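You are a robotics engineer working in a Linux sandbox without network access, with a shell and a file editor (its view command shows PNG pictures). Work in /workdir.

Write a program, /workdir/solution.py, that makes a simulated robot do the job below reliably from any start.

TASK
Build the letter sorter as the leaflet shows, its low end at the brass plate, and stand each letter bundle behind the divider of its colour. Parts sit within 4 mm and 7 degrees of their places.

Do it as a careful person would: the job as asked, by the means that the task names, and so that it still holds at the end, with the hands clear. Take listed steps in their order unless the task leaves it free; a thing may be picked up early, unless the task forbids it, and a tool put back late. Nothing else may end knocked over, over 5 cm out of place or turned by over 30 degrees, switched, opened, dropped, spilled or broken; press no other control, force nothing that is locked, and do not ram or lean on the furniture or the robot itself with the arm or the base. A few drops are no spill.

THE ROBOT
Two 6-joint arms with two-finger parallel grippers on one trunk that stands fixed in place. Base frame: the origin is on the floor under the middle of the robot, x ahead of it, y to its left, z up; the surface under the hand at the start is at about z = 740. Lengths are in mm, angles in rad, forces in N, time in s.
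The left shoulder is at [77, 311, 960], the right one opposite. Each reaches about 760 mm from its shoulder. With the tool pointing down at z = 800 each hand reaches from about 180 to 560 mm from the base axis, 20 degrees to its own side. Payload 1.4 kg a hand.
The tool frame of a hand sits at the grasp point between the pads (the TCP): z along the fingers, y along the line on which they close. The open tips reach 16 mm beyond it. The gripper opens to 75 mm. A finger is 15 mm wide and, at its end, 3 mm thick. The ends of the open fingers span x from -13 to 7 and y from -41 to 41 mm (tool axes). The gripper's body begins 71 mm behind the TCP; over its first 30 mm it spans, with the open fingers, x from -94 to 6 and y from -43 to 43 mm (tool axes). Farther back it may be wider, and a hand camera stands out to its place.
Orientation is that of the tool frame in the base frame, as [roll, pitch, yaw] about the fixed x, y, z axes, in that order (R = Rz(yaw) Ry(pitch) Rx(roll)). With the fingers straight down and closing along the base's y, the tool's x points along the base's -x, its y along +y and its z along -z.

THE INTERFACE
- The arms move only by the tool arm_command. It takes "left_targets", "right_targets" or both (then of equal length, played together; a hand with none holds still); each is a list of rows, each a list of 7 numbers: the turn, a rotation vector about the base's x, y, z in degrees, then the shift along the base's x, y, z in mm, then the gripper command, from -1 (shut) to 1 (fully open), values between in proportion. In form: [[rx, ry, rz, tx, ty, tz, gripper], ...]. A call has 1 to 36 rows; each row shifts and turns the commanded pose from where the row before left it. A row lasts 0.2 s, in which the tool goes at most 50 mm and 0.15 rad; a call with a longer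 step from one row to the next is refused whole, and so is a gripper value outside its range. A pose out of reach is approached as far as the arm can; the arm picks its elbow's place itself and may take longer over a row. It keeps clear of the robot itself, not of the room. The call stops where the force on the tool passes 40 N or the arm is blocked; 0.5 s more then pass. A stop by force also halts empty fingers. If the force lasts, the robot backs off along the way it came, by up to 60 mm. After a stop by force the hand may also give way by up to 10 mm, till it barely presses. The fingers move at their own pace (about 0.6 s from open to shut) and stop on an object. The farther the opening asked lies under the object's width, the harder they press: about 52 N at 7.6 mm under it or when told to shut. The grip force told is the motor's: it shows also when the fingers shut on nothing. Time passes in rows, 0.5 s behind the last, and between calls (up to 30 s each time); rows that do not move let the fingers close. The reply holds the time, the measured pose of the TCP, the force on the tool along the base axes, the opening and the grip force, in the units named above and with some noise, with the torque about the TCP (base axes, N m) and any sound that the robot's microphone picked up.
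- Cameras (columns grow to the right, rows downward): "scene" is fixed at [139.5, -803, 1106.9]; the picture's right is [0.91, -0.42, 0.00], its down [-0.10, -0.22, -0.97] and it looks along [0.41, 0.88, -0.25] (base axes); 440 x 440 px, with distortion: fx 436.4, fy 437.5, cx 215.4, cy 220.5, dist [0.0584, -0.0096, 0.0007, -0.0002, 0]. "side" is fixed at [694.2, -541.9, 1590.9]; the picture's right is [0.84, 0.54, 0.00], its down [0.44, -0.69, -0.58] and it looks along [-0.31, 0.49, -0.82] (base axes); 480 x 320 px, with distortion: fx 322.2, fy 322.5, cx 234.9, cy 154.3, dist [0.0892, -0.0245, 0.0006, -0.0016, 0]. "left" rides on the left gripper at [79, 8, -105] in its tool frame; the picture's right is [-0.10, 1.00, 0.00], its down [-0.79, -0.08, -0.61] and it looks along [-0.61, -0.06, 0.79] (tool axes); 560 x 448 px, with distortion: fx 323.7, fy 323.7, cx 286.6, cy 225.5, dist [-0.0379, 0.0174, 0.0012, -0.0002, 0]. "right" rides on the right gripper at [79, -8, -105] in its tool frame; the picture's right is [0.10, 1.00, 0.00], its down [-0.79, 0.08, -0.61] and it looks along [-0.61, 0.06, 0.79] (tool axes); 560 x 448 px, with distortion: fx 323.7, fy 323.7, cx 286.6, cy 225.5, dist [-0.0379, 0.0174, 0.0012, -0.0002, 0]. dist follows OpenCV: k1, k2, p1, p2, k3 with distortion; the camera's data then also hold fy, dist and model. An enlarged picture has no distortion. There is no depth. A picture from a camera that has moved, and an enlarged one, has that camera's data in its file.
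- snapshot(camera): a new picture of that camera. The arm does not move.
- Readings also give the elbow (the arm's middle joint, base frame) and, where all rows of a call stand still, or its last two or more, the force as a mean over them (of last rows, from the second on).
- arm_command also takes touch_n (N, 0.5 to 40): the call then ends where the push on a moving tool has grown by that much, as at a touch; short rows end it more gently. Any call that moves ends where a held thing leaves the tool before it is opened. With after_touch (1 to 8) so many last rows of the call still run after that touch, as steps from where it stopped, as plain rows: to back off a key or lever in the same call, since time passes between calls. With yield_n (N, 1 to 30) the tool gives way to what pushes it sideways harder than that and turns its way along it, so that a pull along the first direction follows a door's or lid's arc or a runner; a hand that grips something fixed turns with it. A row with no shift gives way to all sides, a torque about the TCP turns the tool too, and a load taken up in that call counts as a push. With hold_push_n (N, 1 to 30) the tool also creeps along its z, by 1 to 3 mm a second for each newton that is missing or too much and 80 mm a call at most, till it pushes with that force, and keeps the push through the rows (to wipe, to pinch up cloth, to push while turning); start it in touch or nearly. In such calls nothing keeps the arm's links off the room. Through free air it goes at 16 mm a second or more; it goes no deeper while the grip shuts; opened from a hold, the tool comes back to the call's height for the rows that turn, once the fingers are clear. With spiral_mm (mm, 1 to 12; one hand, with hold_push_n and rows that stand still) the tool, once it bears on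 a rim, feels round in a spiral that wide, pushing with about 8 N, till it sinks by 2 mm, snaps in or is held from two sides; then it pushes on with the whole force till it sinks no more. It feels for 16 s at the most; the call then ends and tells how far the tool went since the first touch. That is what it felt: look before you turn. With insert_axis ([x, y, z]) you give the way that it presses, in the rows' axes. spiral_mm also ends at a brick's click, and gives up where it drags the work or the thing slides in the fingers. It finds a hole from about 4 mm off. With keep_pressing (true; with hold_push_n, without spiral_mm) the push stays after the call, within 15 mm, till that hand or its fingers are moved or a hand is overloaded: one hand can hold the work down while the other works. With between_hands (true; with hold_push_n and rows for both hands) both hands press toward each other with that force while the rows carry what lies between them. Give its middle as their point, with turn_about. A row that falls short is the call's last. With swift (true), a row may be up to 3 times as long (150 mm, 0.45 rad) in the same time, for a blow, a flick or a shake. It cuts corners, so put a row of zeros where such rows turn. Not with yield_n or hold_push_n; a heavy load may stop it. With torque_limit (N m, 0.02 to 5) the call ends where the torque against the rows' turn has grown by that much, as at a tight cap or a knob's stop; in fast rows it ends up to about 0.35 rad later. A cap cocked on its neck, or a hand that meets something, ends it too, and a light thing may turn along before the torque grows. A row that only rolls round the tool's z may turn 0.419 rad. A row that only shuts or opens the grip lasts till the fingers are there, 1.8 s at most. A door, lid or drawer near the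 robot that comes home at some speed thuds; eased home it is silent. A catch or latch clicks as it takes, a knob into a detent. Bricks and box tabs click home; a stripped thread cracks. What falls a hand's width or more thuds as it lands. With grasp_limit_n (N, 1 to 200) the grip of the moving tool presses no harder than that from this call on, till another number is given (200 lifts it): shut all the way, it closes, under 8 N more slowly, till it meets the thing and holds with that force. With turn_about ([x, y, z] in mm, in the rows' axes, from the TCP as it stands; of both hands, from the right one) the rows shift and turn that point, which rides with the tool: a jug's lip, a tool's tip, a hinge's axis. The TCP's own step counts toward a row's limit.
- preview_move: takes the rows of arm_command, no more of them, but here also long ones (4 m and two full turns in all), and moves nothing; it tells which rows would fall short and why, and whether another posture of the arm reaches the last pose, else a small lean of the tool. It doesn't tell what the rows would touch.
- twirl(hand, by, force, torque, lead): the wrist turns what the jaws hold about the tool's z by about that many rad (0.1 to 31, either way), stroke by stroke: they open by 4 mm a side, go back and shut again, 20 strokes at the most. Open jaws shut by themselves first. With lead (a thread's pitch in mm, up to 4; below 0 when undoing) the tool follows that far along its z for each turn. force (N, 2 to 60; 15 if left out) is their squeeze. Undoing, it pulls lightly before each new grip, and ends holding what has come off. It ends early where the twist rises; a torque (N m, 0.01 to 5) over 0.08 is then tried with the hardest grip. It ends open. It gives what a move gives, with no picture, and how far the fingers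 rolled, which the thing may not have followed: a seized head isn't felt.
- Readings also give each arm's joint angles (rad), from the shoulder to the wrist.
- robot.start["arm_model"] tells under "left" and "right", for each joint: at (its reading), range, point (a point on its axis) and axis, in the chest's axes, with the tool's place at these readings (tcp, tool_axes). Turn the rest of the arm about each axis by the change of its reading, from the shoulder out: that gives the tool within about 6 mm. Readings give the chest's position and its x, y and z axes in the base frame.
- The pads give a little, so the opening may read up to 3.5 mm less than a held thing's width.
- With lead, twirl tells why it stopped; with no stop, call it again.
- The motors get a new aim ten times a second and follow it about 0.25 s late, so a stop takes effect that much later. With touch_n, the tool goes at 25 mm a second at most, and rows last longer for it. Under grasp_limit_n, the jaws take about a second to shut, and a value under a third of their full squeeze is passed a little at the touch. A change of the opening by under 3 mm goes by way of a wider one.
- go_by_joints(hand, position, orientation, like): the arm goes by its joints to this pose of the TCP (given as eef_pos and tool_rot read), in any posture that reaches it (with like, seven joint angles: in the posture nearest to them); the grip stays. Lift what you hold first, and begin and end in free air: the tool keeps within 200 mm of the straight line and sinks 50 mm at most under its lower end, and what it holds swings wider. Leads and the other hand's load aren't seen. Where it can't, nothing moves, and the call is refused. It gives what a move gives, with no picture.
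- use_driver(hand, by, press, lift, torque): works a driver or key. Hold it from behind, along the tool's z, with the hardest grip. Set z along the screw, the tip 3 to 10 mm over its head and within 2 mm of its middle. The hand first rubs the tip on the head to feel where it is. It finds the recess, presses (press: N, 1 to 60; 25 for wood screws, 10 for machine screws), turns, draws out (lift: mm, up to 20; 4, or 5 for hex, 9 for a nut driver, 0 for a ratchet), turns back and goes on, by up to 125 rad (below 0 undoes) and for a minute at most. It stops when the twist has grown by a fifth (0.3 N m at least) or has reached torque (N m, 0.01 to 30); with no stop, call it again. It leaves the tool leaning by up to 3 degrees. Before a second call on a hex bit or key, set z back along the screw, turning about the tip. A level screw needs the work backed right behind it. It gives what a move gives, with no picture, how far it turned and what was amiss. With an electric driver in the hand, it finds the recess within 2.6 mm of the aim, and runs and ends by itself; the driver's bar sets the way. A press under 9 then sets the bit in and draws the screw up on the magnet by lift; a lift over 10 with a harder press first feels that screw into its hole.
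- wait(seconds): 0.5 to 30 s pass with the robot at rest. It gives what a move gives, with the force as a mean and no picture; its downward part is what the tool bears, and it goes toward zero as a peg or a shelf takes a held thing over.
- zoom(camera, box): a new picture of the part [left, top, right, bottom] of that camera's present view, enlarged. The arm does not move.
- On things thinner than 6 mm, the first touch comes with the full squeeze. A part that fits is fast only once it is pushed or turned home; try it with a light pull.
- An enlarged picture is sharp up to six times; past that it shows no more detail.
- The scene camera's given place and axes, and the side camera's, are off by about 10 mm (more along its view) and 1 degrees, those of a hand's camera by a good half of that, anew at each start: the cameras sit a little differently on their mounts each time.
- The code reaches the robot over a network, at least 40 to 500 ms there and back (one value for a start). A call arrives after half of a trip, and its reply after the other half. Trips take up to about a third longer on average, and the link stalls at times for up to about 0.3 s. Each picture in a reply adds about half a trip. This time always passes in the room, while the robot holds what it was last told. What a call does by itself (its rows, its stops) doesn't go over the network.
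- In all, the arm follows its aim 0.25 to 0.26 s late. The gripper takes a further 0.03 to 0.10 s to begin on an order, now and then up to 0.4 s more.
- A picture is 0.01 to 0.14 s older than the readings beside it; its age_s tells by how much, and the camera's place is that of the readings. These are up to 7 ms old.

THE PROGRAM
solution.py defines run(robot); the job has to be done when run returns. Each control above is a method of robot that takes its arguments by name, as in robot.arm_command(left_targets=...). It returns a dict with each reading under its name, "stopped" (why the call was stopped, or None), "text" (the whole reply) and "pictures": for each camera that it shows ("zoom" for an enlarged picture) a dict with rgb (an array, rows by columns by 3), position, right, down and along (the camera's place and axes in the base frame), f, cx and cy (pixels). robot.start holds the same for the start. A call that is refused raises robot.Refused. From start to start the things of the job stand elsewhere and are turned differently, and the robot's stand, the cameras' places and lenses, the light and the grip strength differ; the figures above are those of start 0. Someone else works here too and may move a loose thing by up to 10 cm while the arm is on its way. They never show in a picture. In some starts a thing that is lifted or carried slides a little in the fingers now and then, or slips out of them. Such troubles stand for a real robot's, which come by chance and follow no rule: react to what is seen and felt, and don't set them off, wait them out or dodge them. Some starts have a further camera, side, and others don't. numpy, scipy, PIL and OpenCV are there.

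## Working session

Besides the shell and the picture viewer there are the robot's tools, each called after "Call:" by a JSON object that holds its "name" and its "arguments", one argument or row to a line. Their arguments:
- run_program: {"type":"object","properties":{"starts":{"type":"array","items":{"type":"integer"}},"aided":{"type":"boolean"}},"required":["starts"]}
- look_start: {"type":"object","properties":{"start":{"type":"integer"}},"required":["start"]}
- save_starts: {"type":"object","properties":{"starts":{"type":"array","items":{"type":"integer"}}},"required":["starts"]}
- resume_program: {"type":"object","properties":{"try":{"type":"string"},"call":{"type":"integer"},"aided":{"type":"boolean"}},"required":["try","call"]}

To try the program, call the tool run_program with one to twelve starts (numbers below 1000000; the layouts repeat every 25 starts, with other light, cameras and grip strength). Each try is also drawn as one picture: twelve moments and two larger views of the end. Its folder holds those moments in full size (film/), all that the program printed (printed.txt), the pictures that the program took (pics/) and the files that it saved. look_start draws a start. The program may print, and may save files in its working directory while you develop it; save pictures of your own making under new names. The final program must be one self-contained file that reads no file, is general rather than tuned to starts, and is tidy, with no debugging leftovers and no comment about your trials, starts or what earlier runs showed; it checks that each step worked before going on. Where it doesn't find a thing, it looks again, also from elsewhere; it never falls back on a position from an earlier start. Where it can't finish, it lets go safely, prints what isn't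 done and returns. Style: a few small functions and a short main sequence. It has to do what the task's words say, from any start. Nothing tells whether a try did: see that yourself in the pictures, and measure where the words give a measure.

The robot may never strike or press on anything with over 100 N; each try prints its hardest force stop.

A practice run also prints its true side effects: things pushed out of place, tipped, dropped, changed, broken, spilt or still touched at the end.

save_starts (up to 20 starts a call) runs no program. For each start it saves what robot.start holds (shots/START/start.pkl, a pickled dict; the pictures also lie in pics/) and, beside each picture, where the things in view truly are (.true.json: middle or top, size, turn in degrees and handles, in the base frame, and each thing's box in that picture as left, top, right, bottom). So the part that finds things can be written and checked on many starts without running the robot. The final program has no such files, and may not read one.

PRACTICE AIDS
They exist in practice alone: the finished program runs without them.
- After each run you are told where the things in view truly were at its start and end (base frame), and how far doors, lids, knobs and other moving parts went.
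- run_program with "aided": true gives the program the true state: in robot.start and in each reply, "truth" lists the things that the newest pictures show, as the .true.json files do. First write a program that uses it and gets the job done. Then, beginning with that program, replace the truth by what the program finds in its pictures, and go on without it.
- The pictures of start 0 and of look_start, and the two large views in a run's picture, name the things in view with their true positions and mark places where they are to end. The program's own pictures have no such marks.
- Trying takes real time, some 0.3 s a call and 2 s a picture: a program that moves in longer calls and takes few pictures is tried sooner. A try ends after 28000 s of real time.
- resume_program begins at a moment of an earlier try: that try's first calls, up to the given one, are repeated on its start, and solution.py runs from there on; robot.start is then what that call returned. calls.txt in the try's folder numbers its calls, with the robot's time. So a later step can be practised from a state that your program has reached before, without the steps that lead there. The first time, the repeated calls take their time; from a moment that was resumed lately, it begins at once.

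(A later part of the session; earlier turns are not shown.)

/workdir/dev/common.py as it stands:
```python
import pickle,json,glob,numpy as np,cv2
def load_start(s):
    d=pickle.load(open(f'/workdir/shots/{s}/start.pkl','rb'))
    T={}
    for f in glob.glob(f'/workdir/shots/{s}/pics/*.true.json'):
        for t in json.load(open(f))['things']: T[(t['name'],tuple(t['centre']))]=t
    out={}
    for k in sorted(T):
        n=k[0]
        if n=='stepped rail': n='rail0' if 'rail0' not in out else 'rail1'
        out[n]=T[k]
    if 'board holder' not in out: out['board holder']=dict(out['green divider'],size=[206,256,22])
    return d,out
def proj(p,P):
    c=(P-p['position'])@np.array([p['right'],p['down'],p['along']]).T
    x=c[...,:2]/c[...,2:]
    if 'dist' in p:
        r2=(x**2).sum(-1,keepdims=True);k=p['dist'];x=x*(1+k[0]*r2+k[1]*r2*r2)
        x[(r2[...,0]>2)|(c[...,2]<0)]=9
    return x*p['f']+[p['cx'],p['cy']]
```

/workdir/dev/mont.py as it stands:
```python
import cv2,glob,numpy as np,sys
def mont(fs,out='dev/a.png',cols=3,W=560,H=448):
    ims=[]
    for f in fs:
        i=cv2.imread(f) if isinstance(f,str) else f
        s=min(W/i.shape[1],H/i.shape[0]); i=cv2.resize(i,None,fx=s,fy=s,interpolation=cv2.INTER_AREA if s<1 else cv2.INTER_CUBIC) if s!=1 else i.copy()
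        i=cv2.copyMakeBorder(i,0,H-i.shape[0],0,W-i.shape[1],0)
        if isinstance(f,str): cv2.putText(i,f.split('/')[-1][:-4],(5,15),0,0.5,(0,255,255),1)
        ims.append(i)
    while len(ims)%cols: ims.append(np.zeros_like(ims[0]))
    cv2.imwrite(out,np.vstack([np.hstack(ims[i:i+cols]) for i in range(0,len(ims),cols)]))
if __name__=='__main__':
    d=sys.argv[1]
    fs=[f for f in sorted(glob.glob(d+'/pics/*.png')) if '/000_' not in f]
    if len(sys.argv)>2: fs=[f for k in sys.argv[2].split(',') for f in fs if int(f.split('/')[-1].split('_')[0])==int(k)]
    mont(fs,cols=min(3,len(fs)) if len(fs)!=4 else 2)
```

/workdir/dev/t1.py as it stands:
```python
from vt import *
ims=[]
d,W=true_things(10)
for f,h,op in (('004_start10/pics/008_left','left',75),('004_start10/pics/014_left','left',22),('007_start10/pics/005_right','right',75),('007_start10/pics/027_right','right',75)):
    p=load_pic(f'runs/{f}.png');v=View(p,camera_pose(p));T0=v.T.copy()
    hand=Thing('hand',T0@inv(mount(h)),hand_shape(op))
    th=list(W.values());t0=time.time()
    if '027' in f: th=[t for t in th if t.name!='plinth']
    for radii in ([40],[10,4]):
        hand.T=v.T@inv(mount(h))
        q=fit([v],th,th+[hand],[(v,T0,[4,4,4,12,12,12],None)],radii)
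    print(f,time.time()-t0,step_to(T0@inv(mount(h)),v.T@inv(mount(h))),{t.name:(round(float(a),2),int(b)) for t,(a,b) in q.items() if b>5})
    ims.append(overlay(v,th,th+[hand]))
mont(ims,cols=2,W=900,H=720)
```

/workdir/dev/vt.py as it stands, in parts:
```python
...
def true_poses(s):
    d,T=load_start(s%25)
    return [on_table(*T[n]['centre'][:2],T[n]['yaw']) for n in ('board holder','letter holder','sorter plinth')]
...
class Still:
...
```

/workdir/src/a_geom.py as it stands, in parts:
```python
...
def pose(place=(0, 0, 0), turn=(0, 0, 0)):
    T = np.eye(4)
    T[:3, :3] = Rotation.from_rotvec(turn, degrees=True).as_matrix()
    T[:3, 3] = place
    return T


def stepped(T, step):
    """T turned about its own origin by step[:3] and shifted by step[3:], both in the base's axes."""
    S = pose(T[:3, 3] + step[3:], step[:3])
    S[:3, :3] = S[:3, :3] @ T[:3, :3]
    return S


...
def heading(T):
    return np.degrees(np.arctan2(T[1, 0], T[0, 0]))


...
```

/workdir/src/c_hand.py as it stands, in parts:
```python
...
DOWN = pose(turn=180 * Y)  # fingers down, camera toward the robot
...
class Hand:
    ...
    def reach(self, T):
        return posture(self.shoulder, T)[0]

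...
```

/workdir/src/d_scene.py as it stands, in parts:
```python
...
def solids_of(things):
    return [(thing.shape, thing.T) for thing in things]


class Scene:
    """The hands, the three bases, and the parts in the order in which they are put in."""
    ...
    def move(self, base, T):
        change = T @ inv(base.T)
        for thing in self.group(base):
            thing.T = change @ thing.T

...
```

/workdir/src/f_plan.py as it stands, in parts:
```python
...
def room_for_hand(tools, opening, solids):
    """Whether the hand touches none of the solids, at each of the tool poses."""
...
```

```bash
cd /workdir/dev; nproc; (for g in "0 1 2 3 4 5" "6 7 8 9 10 11" "12 13 14 15 16 17" "18 19 20 21 22 23 24"; do OMP_NUM_THREADS=1 python3 t10.py $g > p_${g%% *}.txt & done; wait); cat p_0.txt p_6.txt p_12.txt p_18.txt; grep -h -m1 STOPPED ../runs/013_start0/log.txt
```

```text
2
0 yaw 89 P[ 10 -90   0] r 20 H[-110   45] 60/0 20/0 0/10 0/10 22/10 0/30 H[100 -45] 0/20 H[-50   0] 0/0 0/0 0/0 H[40  0] 0/0 t47
1 yaw -76 P[ -10 -100  -15] l 20 H[-70   0] 60/10 60/30 0/30 0/20 -22/0 0/0 H[60  0] 0/0 H[-40   0] 22/40 22/40 0/0 H[30  0] 44/0 t47
2 yaw -92 P[ -10 -120   45] r 20 H[-80  45] -60/10(6,20) 60/40 -44/-20(20,-21) -44/-20 0/30 0/0[r197 s70 25] H[ 70 -45] -22/10 H[-90   0] 0/10 44/20 0/0 H[80  0] 0/0 t48
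3 yaw -178 P[-20 -50  15] r 20 H[-10   0] -20/-20 20/0 0/20[r194 s19 30] -22/10 0/10 0/0 -22/0 H[-50   0] -22/10 0/10 22/40 H[40  0] 44/0 t47
4 yaw -85 P[ -10 -100   45] r 20 H[-40  15] -60/10 60/30 -44/-20 -22/20 0/10 0/0 H[ 30 -15] 0/0 H[-40   0] 22/10 44/20 0/0 H[30  0] 22/0 t47
5 yaw -98 P[  0 -40  45] r 20 H[-60  15] -60/10 60/40 -44/-20(20,8) -44/-20 0/20 0/0 H[ 50 -15] -22/0 H[-70   0] 0/10 44/20 0/0 H[60  0] 0/0 t46
6 yaw -88 P[-10 -30  30] r 20 H[-100   15] -20/20 60/40 -44/-20(20,6) -44/-20 0/20 0/0 H[ 90 -15] -22/0 0/10 44/20 0/0 22/0 t50
7 yaw -95 P[  0 -90  15] r 20 -20/30 60/30 -44/-20 0/30 0/10 0/0 0/0 H[-70   0] 44/10 44/30 0/0 H[60  0] 44/0 t47
8 yaw -89 P[   0 -100    0] l 20 H[-30   0] 20/20 60/20 -22/20 0/10 0/0 0/0 0/0 H[-80   0] 22/10 44/20 0/0 H[70  0] 22/0 t46
9 yaw -98 P[ 10 -80  30] r 20 H[-10   0] -60/10 60/30 0/30 0/20 0/10 0/0[r178 s77 14] 0/0 0/0 0/10 0/0 0/0 t44
10 yaw -113 P[  10 -100   15] r 20 60/0 20/0[r208 s18 14] -22/0 0/0 0/0 0/0 0/0 0/10 44/10 0/0 22/0 t45
11 yaw -99 P[ 10 -90  30] r 20 H[-60  45] 60/10(7,5) H[  0 -30] 60/40 -44/-20(20,7) 0/30 -22/10 0/0 H[ 50 -15] -22/0 H[-50   0] 44/20 22/40 0/0 H[40  0] 44/0 t47
12 yaw 179 P[  0 -70  45] r 20 H[-110    0] -60/10(-8,20) 20/0 0/30(20,0) 0/30 22/10 0/0 H[100   0] 22/0 H[-90   0] 0/10 0/10 44/10 H[80  0] 44/0(20,0) t48
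13 yaw 82 P[ 10 -80 -30] r 20 H[-60  30] 60/20 20/0 0/10 0/10 0/20 22/30 H[ 50 -30] 22/20 H[-70   0] -22/0 0/0 -44/0 H[60  0] -44/0 t48
14 yaw -98 P[  0 -70   0] r 20 H[-70  15] 60/10 60/30 -44/-20 0/20 -22/0 0/0[r194 s71 10] H[ 60 -15] 0/0 H[-20   0] -44/10 44/20 0/0 44/0 t46
15 yaw -86 P[  10 -130   45] r 20 H[-60  15] -20/20 60/40 0/30 -22/20 -22/10 -22/0 H[ 50 -15] 0/10 H[-60   0] 0/0 22/40 0/0 H[50  0] 0/0 t44
16 yaw -117 P[  20 -100   30] r 20 H[-60   0] -20/30 60/30 -44/-20 -22/20 0/10 0/0[r192 s73 40] H[50  0] 0/0 22/10 -44/20 0/0 -22/0 t46
17 yaw -86 P[ -10 -130   15] r 20 H[-40   0] -20/30 60/40 -44/-20(20,11) 0/30 -22/10 0/0 H[30  0] -22/0 H[-40   0] 44/0 44/10 0/0 H[30  0] 0/0 t47
18 yaw -167 P[   0 -110   15] r 20 -20/20 20/0 44/-20[r171 s50 25] 22/0 0/0 0/0 0/0 0/0 0/0 0/0[r206 s17 11] 0/0 t48
19 yaw -76 P[-10 -70  30] r 20 H[-30   0] -60/-10 60/40 0/30 0/20 -44/0 0/0[r148 s72 10] -22/0 0/0 22/0 0/0 0/0 t47
20 yaw -172 P[-10 -60 -30] r 20 H[-60   0] -20/20 20/0 0/30 0/20 0/10 0/0 H[50  0] 0/0 H[-70   0] 0/10 0/10 22/10 H[60  0] 44/0 t49
21 yaw 17 P[-10 -60  30] r 20 H[-30   0] 20/0 60/10 -22/0 0/10 0/20 -44/-20 0/30 H[-70   0] 0/10 -22/10 0/0 H[60  0] -22/0 t47
22 yaw 1 P[  0 -70   0] r 20 -20/-10 60/0 0/0 0/0 0/0 0/20 0/10 0/10 -44/10 0/0 0/0 t47
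23 yaw 82 P[  10 -130   30] r 0 H[-30  45] 60/0(-33,-33) H[ 0 45] 60/30 22/10 0/20 0/30 44/40 H[ 30 -45] 0/40 H[-60   0] -22/10 0/10 -22/40 H[50  0] -44/0(20,11) t45
24 yaw -170 P[ -20 -150   30] r 20 -20/-20 20/0[r210 s70 25] 0/30 0/20 44/0 0/0 22/0 22/0 22/0 22/10 44/0 t20
 31   88    STOPPED stopped in row 4 (right hand): the force on the tool passed its limit at 47 N (the readings are from after the stop); the commanded pose is now the measured one t: 87.9 | left_eef_pos: [340.5, 325.5, 1073.3] | left_tool_rot: [-3.136, 0.215, -3.035] | left_ft_force: [0.6, 0.6, 0.2] | left_ft_torque: [-0.02, -0.01, 0.01] | left_gripper_width: 75.0 | left_gripper_force: 0.1
```

View /workdir/runs/013_start2/film.png

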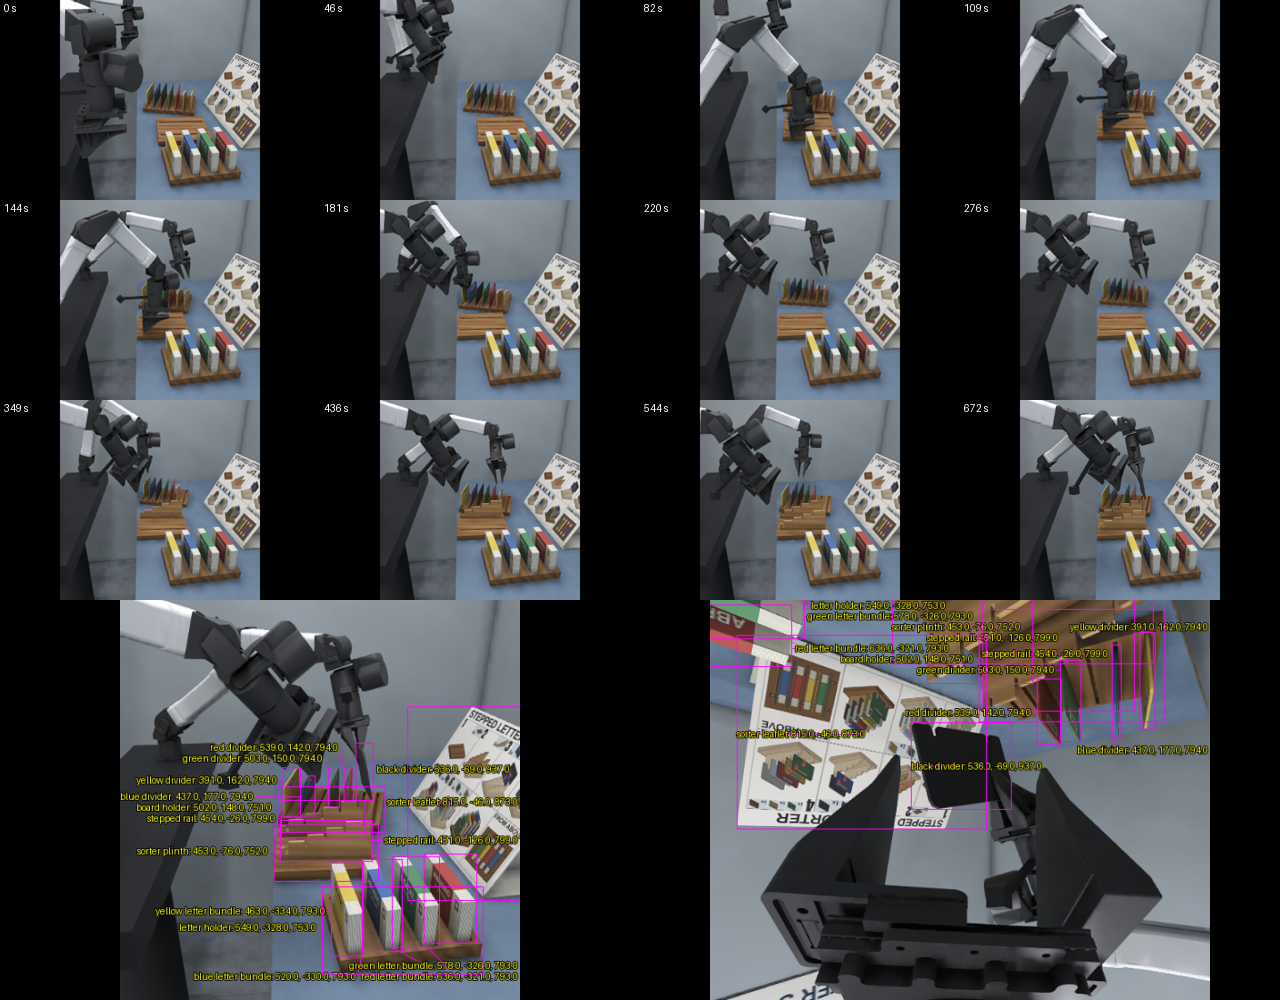

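```bash
cd /workdir/dev; cat > r5.py <<'E'
from vt import *
st=int(sys.argv[1]);sc=Scene(Still(st));TP=true_poses(st)
for b,T in zip(sc.bases,TP): sc.move(b,T)
sc.move(sc.plinth,stepped(sc.plinth.T,np.array([0,0,-10,-120,45,0.])));sc.move(sc.holders[0],stepped(sc.holders[0].T,np.array([0,0,0,-80,45,0.])))
print(sc.plinth.T[:2,3],sc.holders[0].T[:2,3],heading(sc.holders[0].T))
for p in sc.parts[:2]: p.base,p.seat,p.T=sc.plinth,p.place,sc.plinth.T@p.place
p=sc.parts[2];h=sc.hands[0]
built=[(o.shape,o.T) for o in sc.parts[:2]];wait=solids_of(sc.parts[3:])
for way in (0,180):
  for x in (-66,-44,0,44,66):
    o=''
    for lean in range(-40,81,10):
        g=pose((x,0,66))@pose(turn=way*Z)@DOWN@pose(turn=-lean*Y)
        a=h.reach(p.T@g);b=max(h.reach(sc.plinth.T@p.place@pose(turn=t*Z)@g) for t in (0,180))
        f=room_for_hand((p.T@g)[None],22,built+wait+solids_of([p]))[0]
        o+=' %d:%d,%d%s'%(lean,min(a,99),b,'' if f else 'x')
    print(way,x,o)
E
python3 r5.py 2; grep -n "arm_model" -r t1.py kin_test.py | head -3; python3 -c "
from common import *
d,T=load_start(0)
for j in d['arm_model']['left']['joints'] if 'joints' in d['arm_model']['left'] else d['arm_model']['left']: print(j)
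"
```

```text
[415. -77.] [443. 193.] -106.0
0 -66  -40:99,-13x -30:99,-24x -20:99,-45x -10:91,-66x 0:76,-68 10:59,-51 20:41,-35 30:19,-19 40:-5,-4 50:-35,10 60:-72,24 70:-118,39 80:-169,62
0 -44  -40:99,-4x -30:99,-17x -20:99,-36x -10:99,-56x 0:88,-78 10:71,-60 20:53,-43 30:32,-25x 40:7,-8x 50:-22,7x 60:-60,23x 70:-108,42x 80:-164,67x
0 0  -40:99,10x -30:99,-4x -20:99,-21x -10:99,-39x 0:99,-58 10:96,-79 20:79,-60 30:59,-40 40:36,-20x 50:7,0x 60:-31,19x 70:-82,41x 80:-149,66x
0 44  -40:86,16x -30:99,4x -20:99,-9 -10:99,-24 0:99,-41 10:99,-59 20:99,-78 30:87,-57 40:66,-35x 50:40,-12x 60:5,10x 70:-46,33x 80:-124,57x
0 66  -40:72,17 -30:97,7 -20:99,-4 -10:99,-18 0:99,-34 10:99,-50 20:99,-68 30:99,-67x 40:82,-43x 50:59,-19x 60:26,3x 70:-22,28x 80:-105,51x
180 -66  -40:69,17 -30:94,7 -20:99,-4 -10:99,-18 0:99,-34 10:99,-50 20:99,-68 30:99,-67x 40:86,-43x 50:63,-19x 60:32,3x 70:-16,28x 80:-99,51x
180 -44  -40:83,16x -30:99,4x -20:99,-9 -10:99,-24 0:99,-41 10:99,-59 20:99,-78 30:90,-57 40:70,-35x 50:45,-12x 60:10,10x 70:-40,33x 80:-120,57x
180 0  -40:99,10x -30:99,-4x -20:99,-21x -10:99,-39x 0:99,-58 10:99,-79 20:82,-60 30:62,-40 40:39,-20x 50:11,0x 60:-27,19x 70:-78,41x 80:-146,66x
180 44  -40:99,-4x -30:99,-17x -20:99,-36x -10:99,-56x 0:91,-78 10:74,-60 20:56,-43 30:35,-25x 40:11,-8x 50:-19,7x 60:-57,23x 70:-105,42x 80:-162,67x
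180 66  -40:99,-13x -30:99,-24x -20:99,-45x -10:94,-66x 0:79,-68 10:62,-51 20:44,-35 30:23,-19 40:-1,-4 50:-32,10 60:-69,24x 70:-115,39 80:-168,62
kin_test.py:17:    m=d['arm_model'][h]
at
range
point
axis
slides
tcp
tool_axes
```

```bash
cd /workdir; sed -n 372,408p runs/013_start2/log.txt | cut -c1-170; sed -n 313,316p runs/013_start2/calls.txt | cut -c1-400; grep -h -i "short\|reach" runs/*/calls.txt runs/*/printed.txt | cut -c1-300 | sort | uniq -c | sort -rn | head
```

```text
299  546   follow r 6 -> [396.6 -208 997] lag [0.1 0.4 -0.3 -0.4 1.2 0.7] F [0 1 -0]
300  546   sight r plinth 0.92 (8 9 9) e [-1.9 -1.5 3.5 11 9.8 -0.3] err [5.6 14.1] 2.3
300  546   take left black divider x -44 lean -9
301  546    sight l board 0.87 (8 7 9 9 7 9) e [-0.7 -3.2 0.1 -7.5 25.3 0.2] err [-3.2 25] 1.7
302  550    follow l 3 -> [475.6 226.5 867.8] lag [-0.1 -0.3 0.2 0.8 -0.5 -1.5] F [-2 1 -1]
303  550    sight l board 0.79 (8 7 3 9 7 9) e [-0.5 -3.2 0.3 -6.8 25.7 -0.1] err [-3.2 25] 1.7
304  554    follow l 3 -> [476.7 224.8 813.4] lag [-0.3 -0.3 0.3 0.7 0.1 -1.2] F [0 -1 1]
305  556    grip l 0 -> 3.2
305  556   take width 3.2 off [-0.1 -0.2 -0.3 0.9 1.7 1.9]
306  558   follow l 2 -> [477.1 224.6 836.3] lag [-0.4 -0.2 -0.1 0.3 0.3 0.9] F [0 0 0]
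306  558   put black divider
307  562    follow l 18 -> [517.5 11.9 941.2] lag [6.3 8 0.9 20.8 -30.2 2.3] F [3 -1 -0]
308  562    sight r plinth 0.93 (8 9 9) e [-2 -1.5 3.5 11 9.8 -0.1] err [5.6 14.3] 2.3
309  562    watch 0.98 0.91 off [9 -7.1 -0.5 -10.6 0.8 77.7] hold [-0.3 0.6 0.3 -3.5 0.7 -9.8] err [3 8.3 12.8] yaw -0.1 tilt 10
310  566    follow l 3 -> [529.7 -2.9 973.6] lag [7.9 10.5 0.3 4.7 -16.6 -15.5] F [-1 0 1]
311  566    sight r plinth 0.93 (8 9 9) e [-1.9 -1.5 3.8 12.2 8.3 -0.3] err [6 13] 2.5
312  566    watch 0.96 0.93 off [6.4 -5.8 -0.6 -11.5 -1.1 59.5] hold [-0.2 0 0.2 -4.3 0.4 -2.8] err [-0.6 0.3 -3] yaw 0.1 tilt 9
313  569    follow l 3 -> [529.2 -4.9 946.1] lag [13.7 16.5 0.7 13.7 -35 -3.5] F [-1 0 -0]
314  569    sight r plinth 0.93 (8 9 9) e [-2 -1.5 3.8 12.2 8.3 0] err [6.1 13] 2.6
315  569    watch 0.97 0.94 off [8.5 -6.7 -0.8 -7.7 4.8 75] hold [-0.1 0.2 0.1 -3.1 0.2 0.7] err [0.7 -0.5 0.2] yaw -0.3 tilt 11
316  572    follow l 2 -> [531.7 -6.3 954.2] lag [19.8 24.6 1.2 19.3 -50 -6.4] F [0 0 -0]
317  572    sight r plinth 0.94 (8 9 9) e [-2 -1.5 3.6 10.4 8.5 0.1] err [4.8 13.1] 2.5
318  572    watch 0.96 0.94 off [8.1 -6.1 -0.4 -8.8 4.2 72.8] hold [-0.2 0.2 0.1 -3.3 0.2 -0.1] err [0 0.1 0.1] yaw 0.2 tilt 10
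319  575    follow l 2 -> [527.1 -4.6 950.9] lag [25.3 31.5 1.4 28.2 -66.7 -4.9] F [1 0 -3]
320  575    sight r plinth 0.93 (8 9 9) e [-2 -1.5 3.5 9.4 8.7 0.1] err [3.7 13] 2.4
321  575    watch 0.97 0.93 off [6.7 -5.7 -0.2 -10.6 0.6 68.4] hold [0 -0.1 0.1 -3.1 0.4 1.1] err [0.3 2.7 2.9] yaw 0.5 tilt 9
322  578    follow l 3 -> [528.1 -5 950] lag [31.2 38.4 1.4 34.3 -83.4 -2.8] F [1 0 -1]
323  578    sight r plinth 0.93 (8 9 9) e [-2 -1.5 3.6 9.8 8.2 0.1] err [4 12.8] 2.4
324  578    watch 0.94 0.93 off [6.8 -5.5 -0.3 -10.9 -1.4 65.5] hold [-0.2 0.2 0.1 -3.5 0.2 -0.8] err [0.2 0.7 -0] yaw 0.3 tilt 9
325  581    follow l 3 -> [524 -4.5 950] lag [36.3 44.9 1.3 45.5 -100.9 0.2] F [1 -1 -0]
326  581    sight r plinth 0.92 (8 9 9) e [-2 -1.5 3.6 9.7 8.2 0] err [3.8 12.7] 2.4
327  581    watch 0.82 0.87 off [10.3 -7.2 0.1 -7.5 4.3 93.5] hold [2.2 -0.6 0.2 -0.7 3.2 9.9] err [2.2 5.6 23.4] yaw -0.5 tilt 10
328  584    follow l 2 -> [524 -3.9 957.5] lag [43.3 54.7 1.3 51.7 -115.3 -18] F [1 -1 -1]
329  584    sight r plinth 0.93 (8 9 9) e [-2 -1.5 3.8 9 6.6 -0.1] err [2.9 11.4] 2.6
330  584    watch 0.80 0.90 off [7.4 -5.6 0.1 -13.1 -6.8 66.6] hold [2.1 -0.2 0 -0.2 2.9 10.4] err [0.7 2.8 5] yaw -0.2 tilt 8
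330  584    !! put the left hand does not settle where it should
330  584   !! build the left hand does not settle where it should
313 568.8 s arm_command
314 569.1 s zoom
315 570.1 s zoom
316 571.9 s arm_command
      1 {'stopped': None, 'text': 'right hand would fall short: row 1 (row 1: joint 4 at its end (1 is at the shoulder); short by 319.0 mm and 0.0 rad; no clear posture reaches the last pose from here)', 'right hand would fall short': 'row 1 (row 1: joint 4 at its end (1 is at the shoulder); short by 319.0 
      1 <run_path>.Trouble: the right hand cannot reach [ 228. -227.  984.]
      1     raise Trouble(f'the {self.name} hand cannot reach {T[:3, 3].round()}')
```

```bash
cd /workdir; sed -n 190,204p runs/013_start2/log.txt | cut -c1-190; echo; sed -n 150,166p runs/013_start23/log.txt | cut -c1-190; echo; sed -n 318,346p runs/013_start2/log.txt | cut -c1-190
```

```text
153  303    watch 0.94 0.90 off [-3.7 -3.8 0 -0.9 0.3 25.1] hold [0.2 -0.6 -0.2 -0.6 0.2 -5.3] err [-0.6 0.6 -0.1] yaw 0.2 tilt 5
154  306    follow l 2 -> [513.2 -7.5 860.4] lag [0.4 0.1 -0.1 0.1 0.3 -1.7] F [0 0 -0]
155  306    sight r plinth 0.85 (8) e [-1.9 -1.8 4 8.7 4.4 -0.1] err [5.6 12.4] 2.4
156  306    watch 0.95 0.91 off [-3.9 -4.9 0.2 1.7 0.5 29.9] hold [0.2 -0.7 -0.2 -0.5 0.3 -5.4] err [0 0.3 -0.4] yaw -0.6 tilt 6
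157  309    follow l 2 -> [513.6 -8.3 857.8] lag [0.2 0.1 -0.3 0.1 0.2 -1.6] F [-1 1 -0]
158  309    sight r plinth 0.85 (8) e [-1.9 -1.8 3.9 8.7 4.7 -0.1] err [5.6 12.6] 2.4
159  309    watch 0.92 0.89 off [-3 -4.3 0.3 0.4 1.7 26.4] hold [0.6 -0.8 -0.1 -0.4 0.8 -5.4] err [-0.3 0.6 -0.8] yaw -0.6 tilt 5
160  312    follow l 2 -> [514.5 -8 856.8] lag [0.2 0.3 -0.3 -0.7 -0.1 -0.5] F [1 0 -0]
161  312    sight r plinth 0.82 (8) e [-1.9 -1.8 3.9 8.6 4.5 -0] err [5.5 12.4] 2.4
162  312    watch 0.96 0.90 off [-3.6 -4.5 -0.1 0.5 -0.8 26.2] hold [0.3 -0.8 -0.2 -0.5 0.3 -5.4] err [-0.4 0.5 -0] yaw 0.0 tilt 6
163  316    follow l 2 -> [517.4 -10.2 835.7] lag [0.4 0.7 -0.1 -3.4 0.9 -3.5] F [4 0 3]
164  316    sight r plinth 0.86 (8) e [-1.8 -1.8 3.9 8.5 4.9 0.1] err [5.5 13] 2.3
165  316    watch 0.93 0.90 off [-3.3 0.7 0.1 -2.5 -0.1 11.5] hold [0 3.9 0 -6.9 -0.2 0.8] err [0.2 0 -0.6] yaw 0.1 tilt 3
165  316    !! put the first rail has not gone in
165  316   !! build the first rail has not gone in

127  226   take width 5.1 off [-0.2 0.1 -0.2 0.3 -0.7 0.1]
128  228   follow l 2 -> [535.5 248.2 844.7] lag [-0.1 0.1 -0.5 -1.7 0.7 2.3] F [3 0 -0]
128  228   put second rail
129  234    follow l 20 -> [378.7 -6.5 951.9] lag [0.1 0 -0.4 -0.7 1.8 1.5] F [-1 1 -1]
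130  234    sight r plinth 0.93 (9 9) e [0.6 -1.3 -0.8 -10.2 -6.4 2.3] err [-6.7 -8.9] -0.9
131  234    watch 0.90 0.94 off [3.8 3.4 -0.4 7.9 18.5 131.3] hold [-0.1 0.3 -0.2 -1.6 0 -0.7] err [0.3 -0.1 0.1] yaw -0.3 tilt 5
132  238    follow l 5 -> [381.3 -8.9 868.7] lag [0.5 0.2 -0.1 -0.2 1.3 -0.4] F [0 -1 -0]
133  238    sight r plinth 0.92 (8 9) e [0.6 -1.3 -0.8 -10.2 -6.4 2.2] err [-6.8 -9.1] -0.8
134  238    watch 0.88 0.91 off [0.3 0.3 0 -1.5 1.2 45] hold [-0.2 0.3 -0.2 -1.5 -0.2 -0.4] err [1 0.4 -0] yaw 0.0 tilt 0
135  240    follow l 2 -> [381.5 -7.3 842.4] lag [0.3 0.1 -0.3 -0.4 0.5 0.1] F [-1 0 -0]
136  240    sight r plinth 0.91 (8 9) e [0.6 -1.3 -0.8 -10.3 -6.3 2.4] err [-6.8 -9.1] -0.9
137  240    watch 0.85 0.91 off [0 -0.1 0.2 -0.3 -1 19.3] hold [-0.1 0.4 -0.2 -1.5 0 -0] err [1 0.3 0.3] yaw 0.2 tilt 0
138  244    follow l 2 -> [378.8 -8.2 824.1] lag [0 -0.5 -0.2 2.1 0.5 -4.2] F [-1 -1 7]
139  244    sight r plinth 0.95 (9 9) e [0.6 -1.3 -0.8 -10.2 -6.4 2.5] err [-6.7 -9] -0.8
140  244    watch 0.91 0.94 off [-0.2 3.4 -0.1 -1.4 -0.5 5.4] hold [0 4.2 -0.2 -5.9 0.1 3.7] err [0.2 0.3 0.3] yaw -0.1 tilt 3
140  244    !! put the second rail has not gone in
140  244   !! build the second rail has not gone in

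257  482    follow l 6 -> [511.1 -107.6 879.1] lag [0.4 0.4 -0.1 0.6 0.2 -0.3] F [1 0 0]
258  482    sight r plinth 0.90 (8 9) e [-1.9 -1.3 3.7 11.8 5.2 0.3] err [5.3 13.9] 2.2
259  482    watch 0.91 0.92 off [-3.5 -3.1 -0.1 -0.1 -0.8 48.8] hold [0.1 1.7 0 -0.3 0 -2.5] err [-0.4 0.6 -0.3] yaw -0.0 tilt 5
260  485    follow l 3 -> [514.5 -109.1 851.7] lag [0.3 0.4 -0.1 -0.4 0.4 -0.3] F [1 -1 -0]
261  485    sight r plinth 0.86 (8 8) e [-1.9 -1.4 3.7 11.8 5.2 0] err [5.3 13.9] 2.2
262  485    watch 0.92 0.90 off [-1.9 -2.1 0.1 0.6 0.9 22.7] hold [0.4 1.7 0.1 -0.4 0.3 -2.6] err [0.5 0.2 -0.3] yaw 0.2 tilt 3
263  489    follow l 2 -> [514.6 -109.5 830.2] lag [0.3 0.7 0 -0.8 0.5 -2.6] F [-2 2 1]
264  489    sight r plinth 0.74 (8 5) e [-1.9 -1.4 3.8 11.8 5.1 0.2] err [5.3 13.7] 2.2
265  489    watch 0.89 0.81 off [-2.2 -1.7 -0.1 0.4 -0.5 3.1] hold [0 2 0 -1.2 -0.1 -2.1] err [0.6 0.2 0] yaw -0.1 tilt 3
265  489    !! put the second rail has not gone in
265  489   !! build the second rail has not gone in
265  489  recover
265  489  build second rail
266  493   follow r 3 -> [307.2 -247.2 973.3] lag [0 -0.1 0 1.1 0 0.5] F [0 -1 -0]
267  493   sight r plinth 0.72 (8 5) e [-2 -1.3 3.8 11.8 5.4 0.9] err [5.3 13.7] 2.2
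267  493   put second rail
268  497    follow l 10 -> [508.5 -101.8 972.1] lag [0.1 0.5 -0.1 -1 -0.3 -0.3] F [-1 1 -1]
269  497    sight r plinth 0.89 (8 9) e [-1.9 -1.4 3.8 11.9 5.5 0.5] err [5.4 14.3] 2.3
270  497    watch 0.85 0.88 off [-6.8 -7.5 0.4 3.2 0.9 140.3] hold [0.2 1.7 0 0.5 -0.1 -2.8] err [0.2 1.3 0.6] yaw -0.1 tilt 10
271  502    follow l 6 -> [511.8 -108.5 878.7] lag [0.1 -0.1 0 -0.1 1.4 0] F [0 0 -1]
272  502    sight r plinth 0.89 (8 9) e [-1.9 -1.4 3.8 11.9 5.4 0.4] err [5.4 14.1] 2.3
273  502    watch 0.90 0.91 off [-3.2 -2.8 -0.3 -0.4 -1.8 48.8] hold [0.2 1.8 0.1 -0.4 0 -2.4] err [-0.1 0.5 -0.3] yaw -0.2 tilt 4
274  506    follow l 3 -> [512.9 -108 852.2] lag [-0.1 0 -0.1 0.3 0.9 -0.5] F [0 2 -0]
275  506    sight r plinth 0.86 (8 8) e [-1.9 -1.4 3.8 11.9 5.4 0.1] err [5.3 14] 2.3
276  506    watch 0.91 0.89 off [-2 -2.1 0.1 -0.9 0.4 24.1] hold [0.1 1.8 0.1 -0.8 -0.1 -2.1] err [-0.3 0.6 -0] yaw 0.2 tilt 3
277  510    follow l 2 -> [514.9 -110 829] lag [0.1 0.2 0 0.2 0.9 -2.8] F [-1 2 2]
278  510    sight r plinth 0.76 (9 5) e [-1.9 -1.4 3.8 11.9 5.5 0.3] err [5.5 13.9] 2.3
279  510    watch 0.91 0.82 off [-2 -1.2 -0.1 -0.5 -0.6 2.3] hold [-0.1 2.3 0.1 -1.7 -0.2 -1.7] err [0.8 -0.2 0.2] yaw -0.0 tilt 2
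279  510    !! put the second rail has not gone in
```

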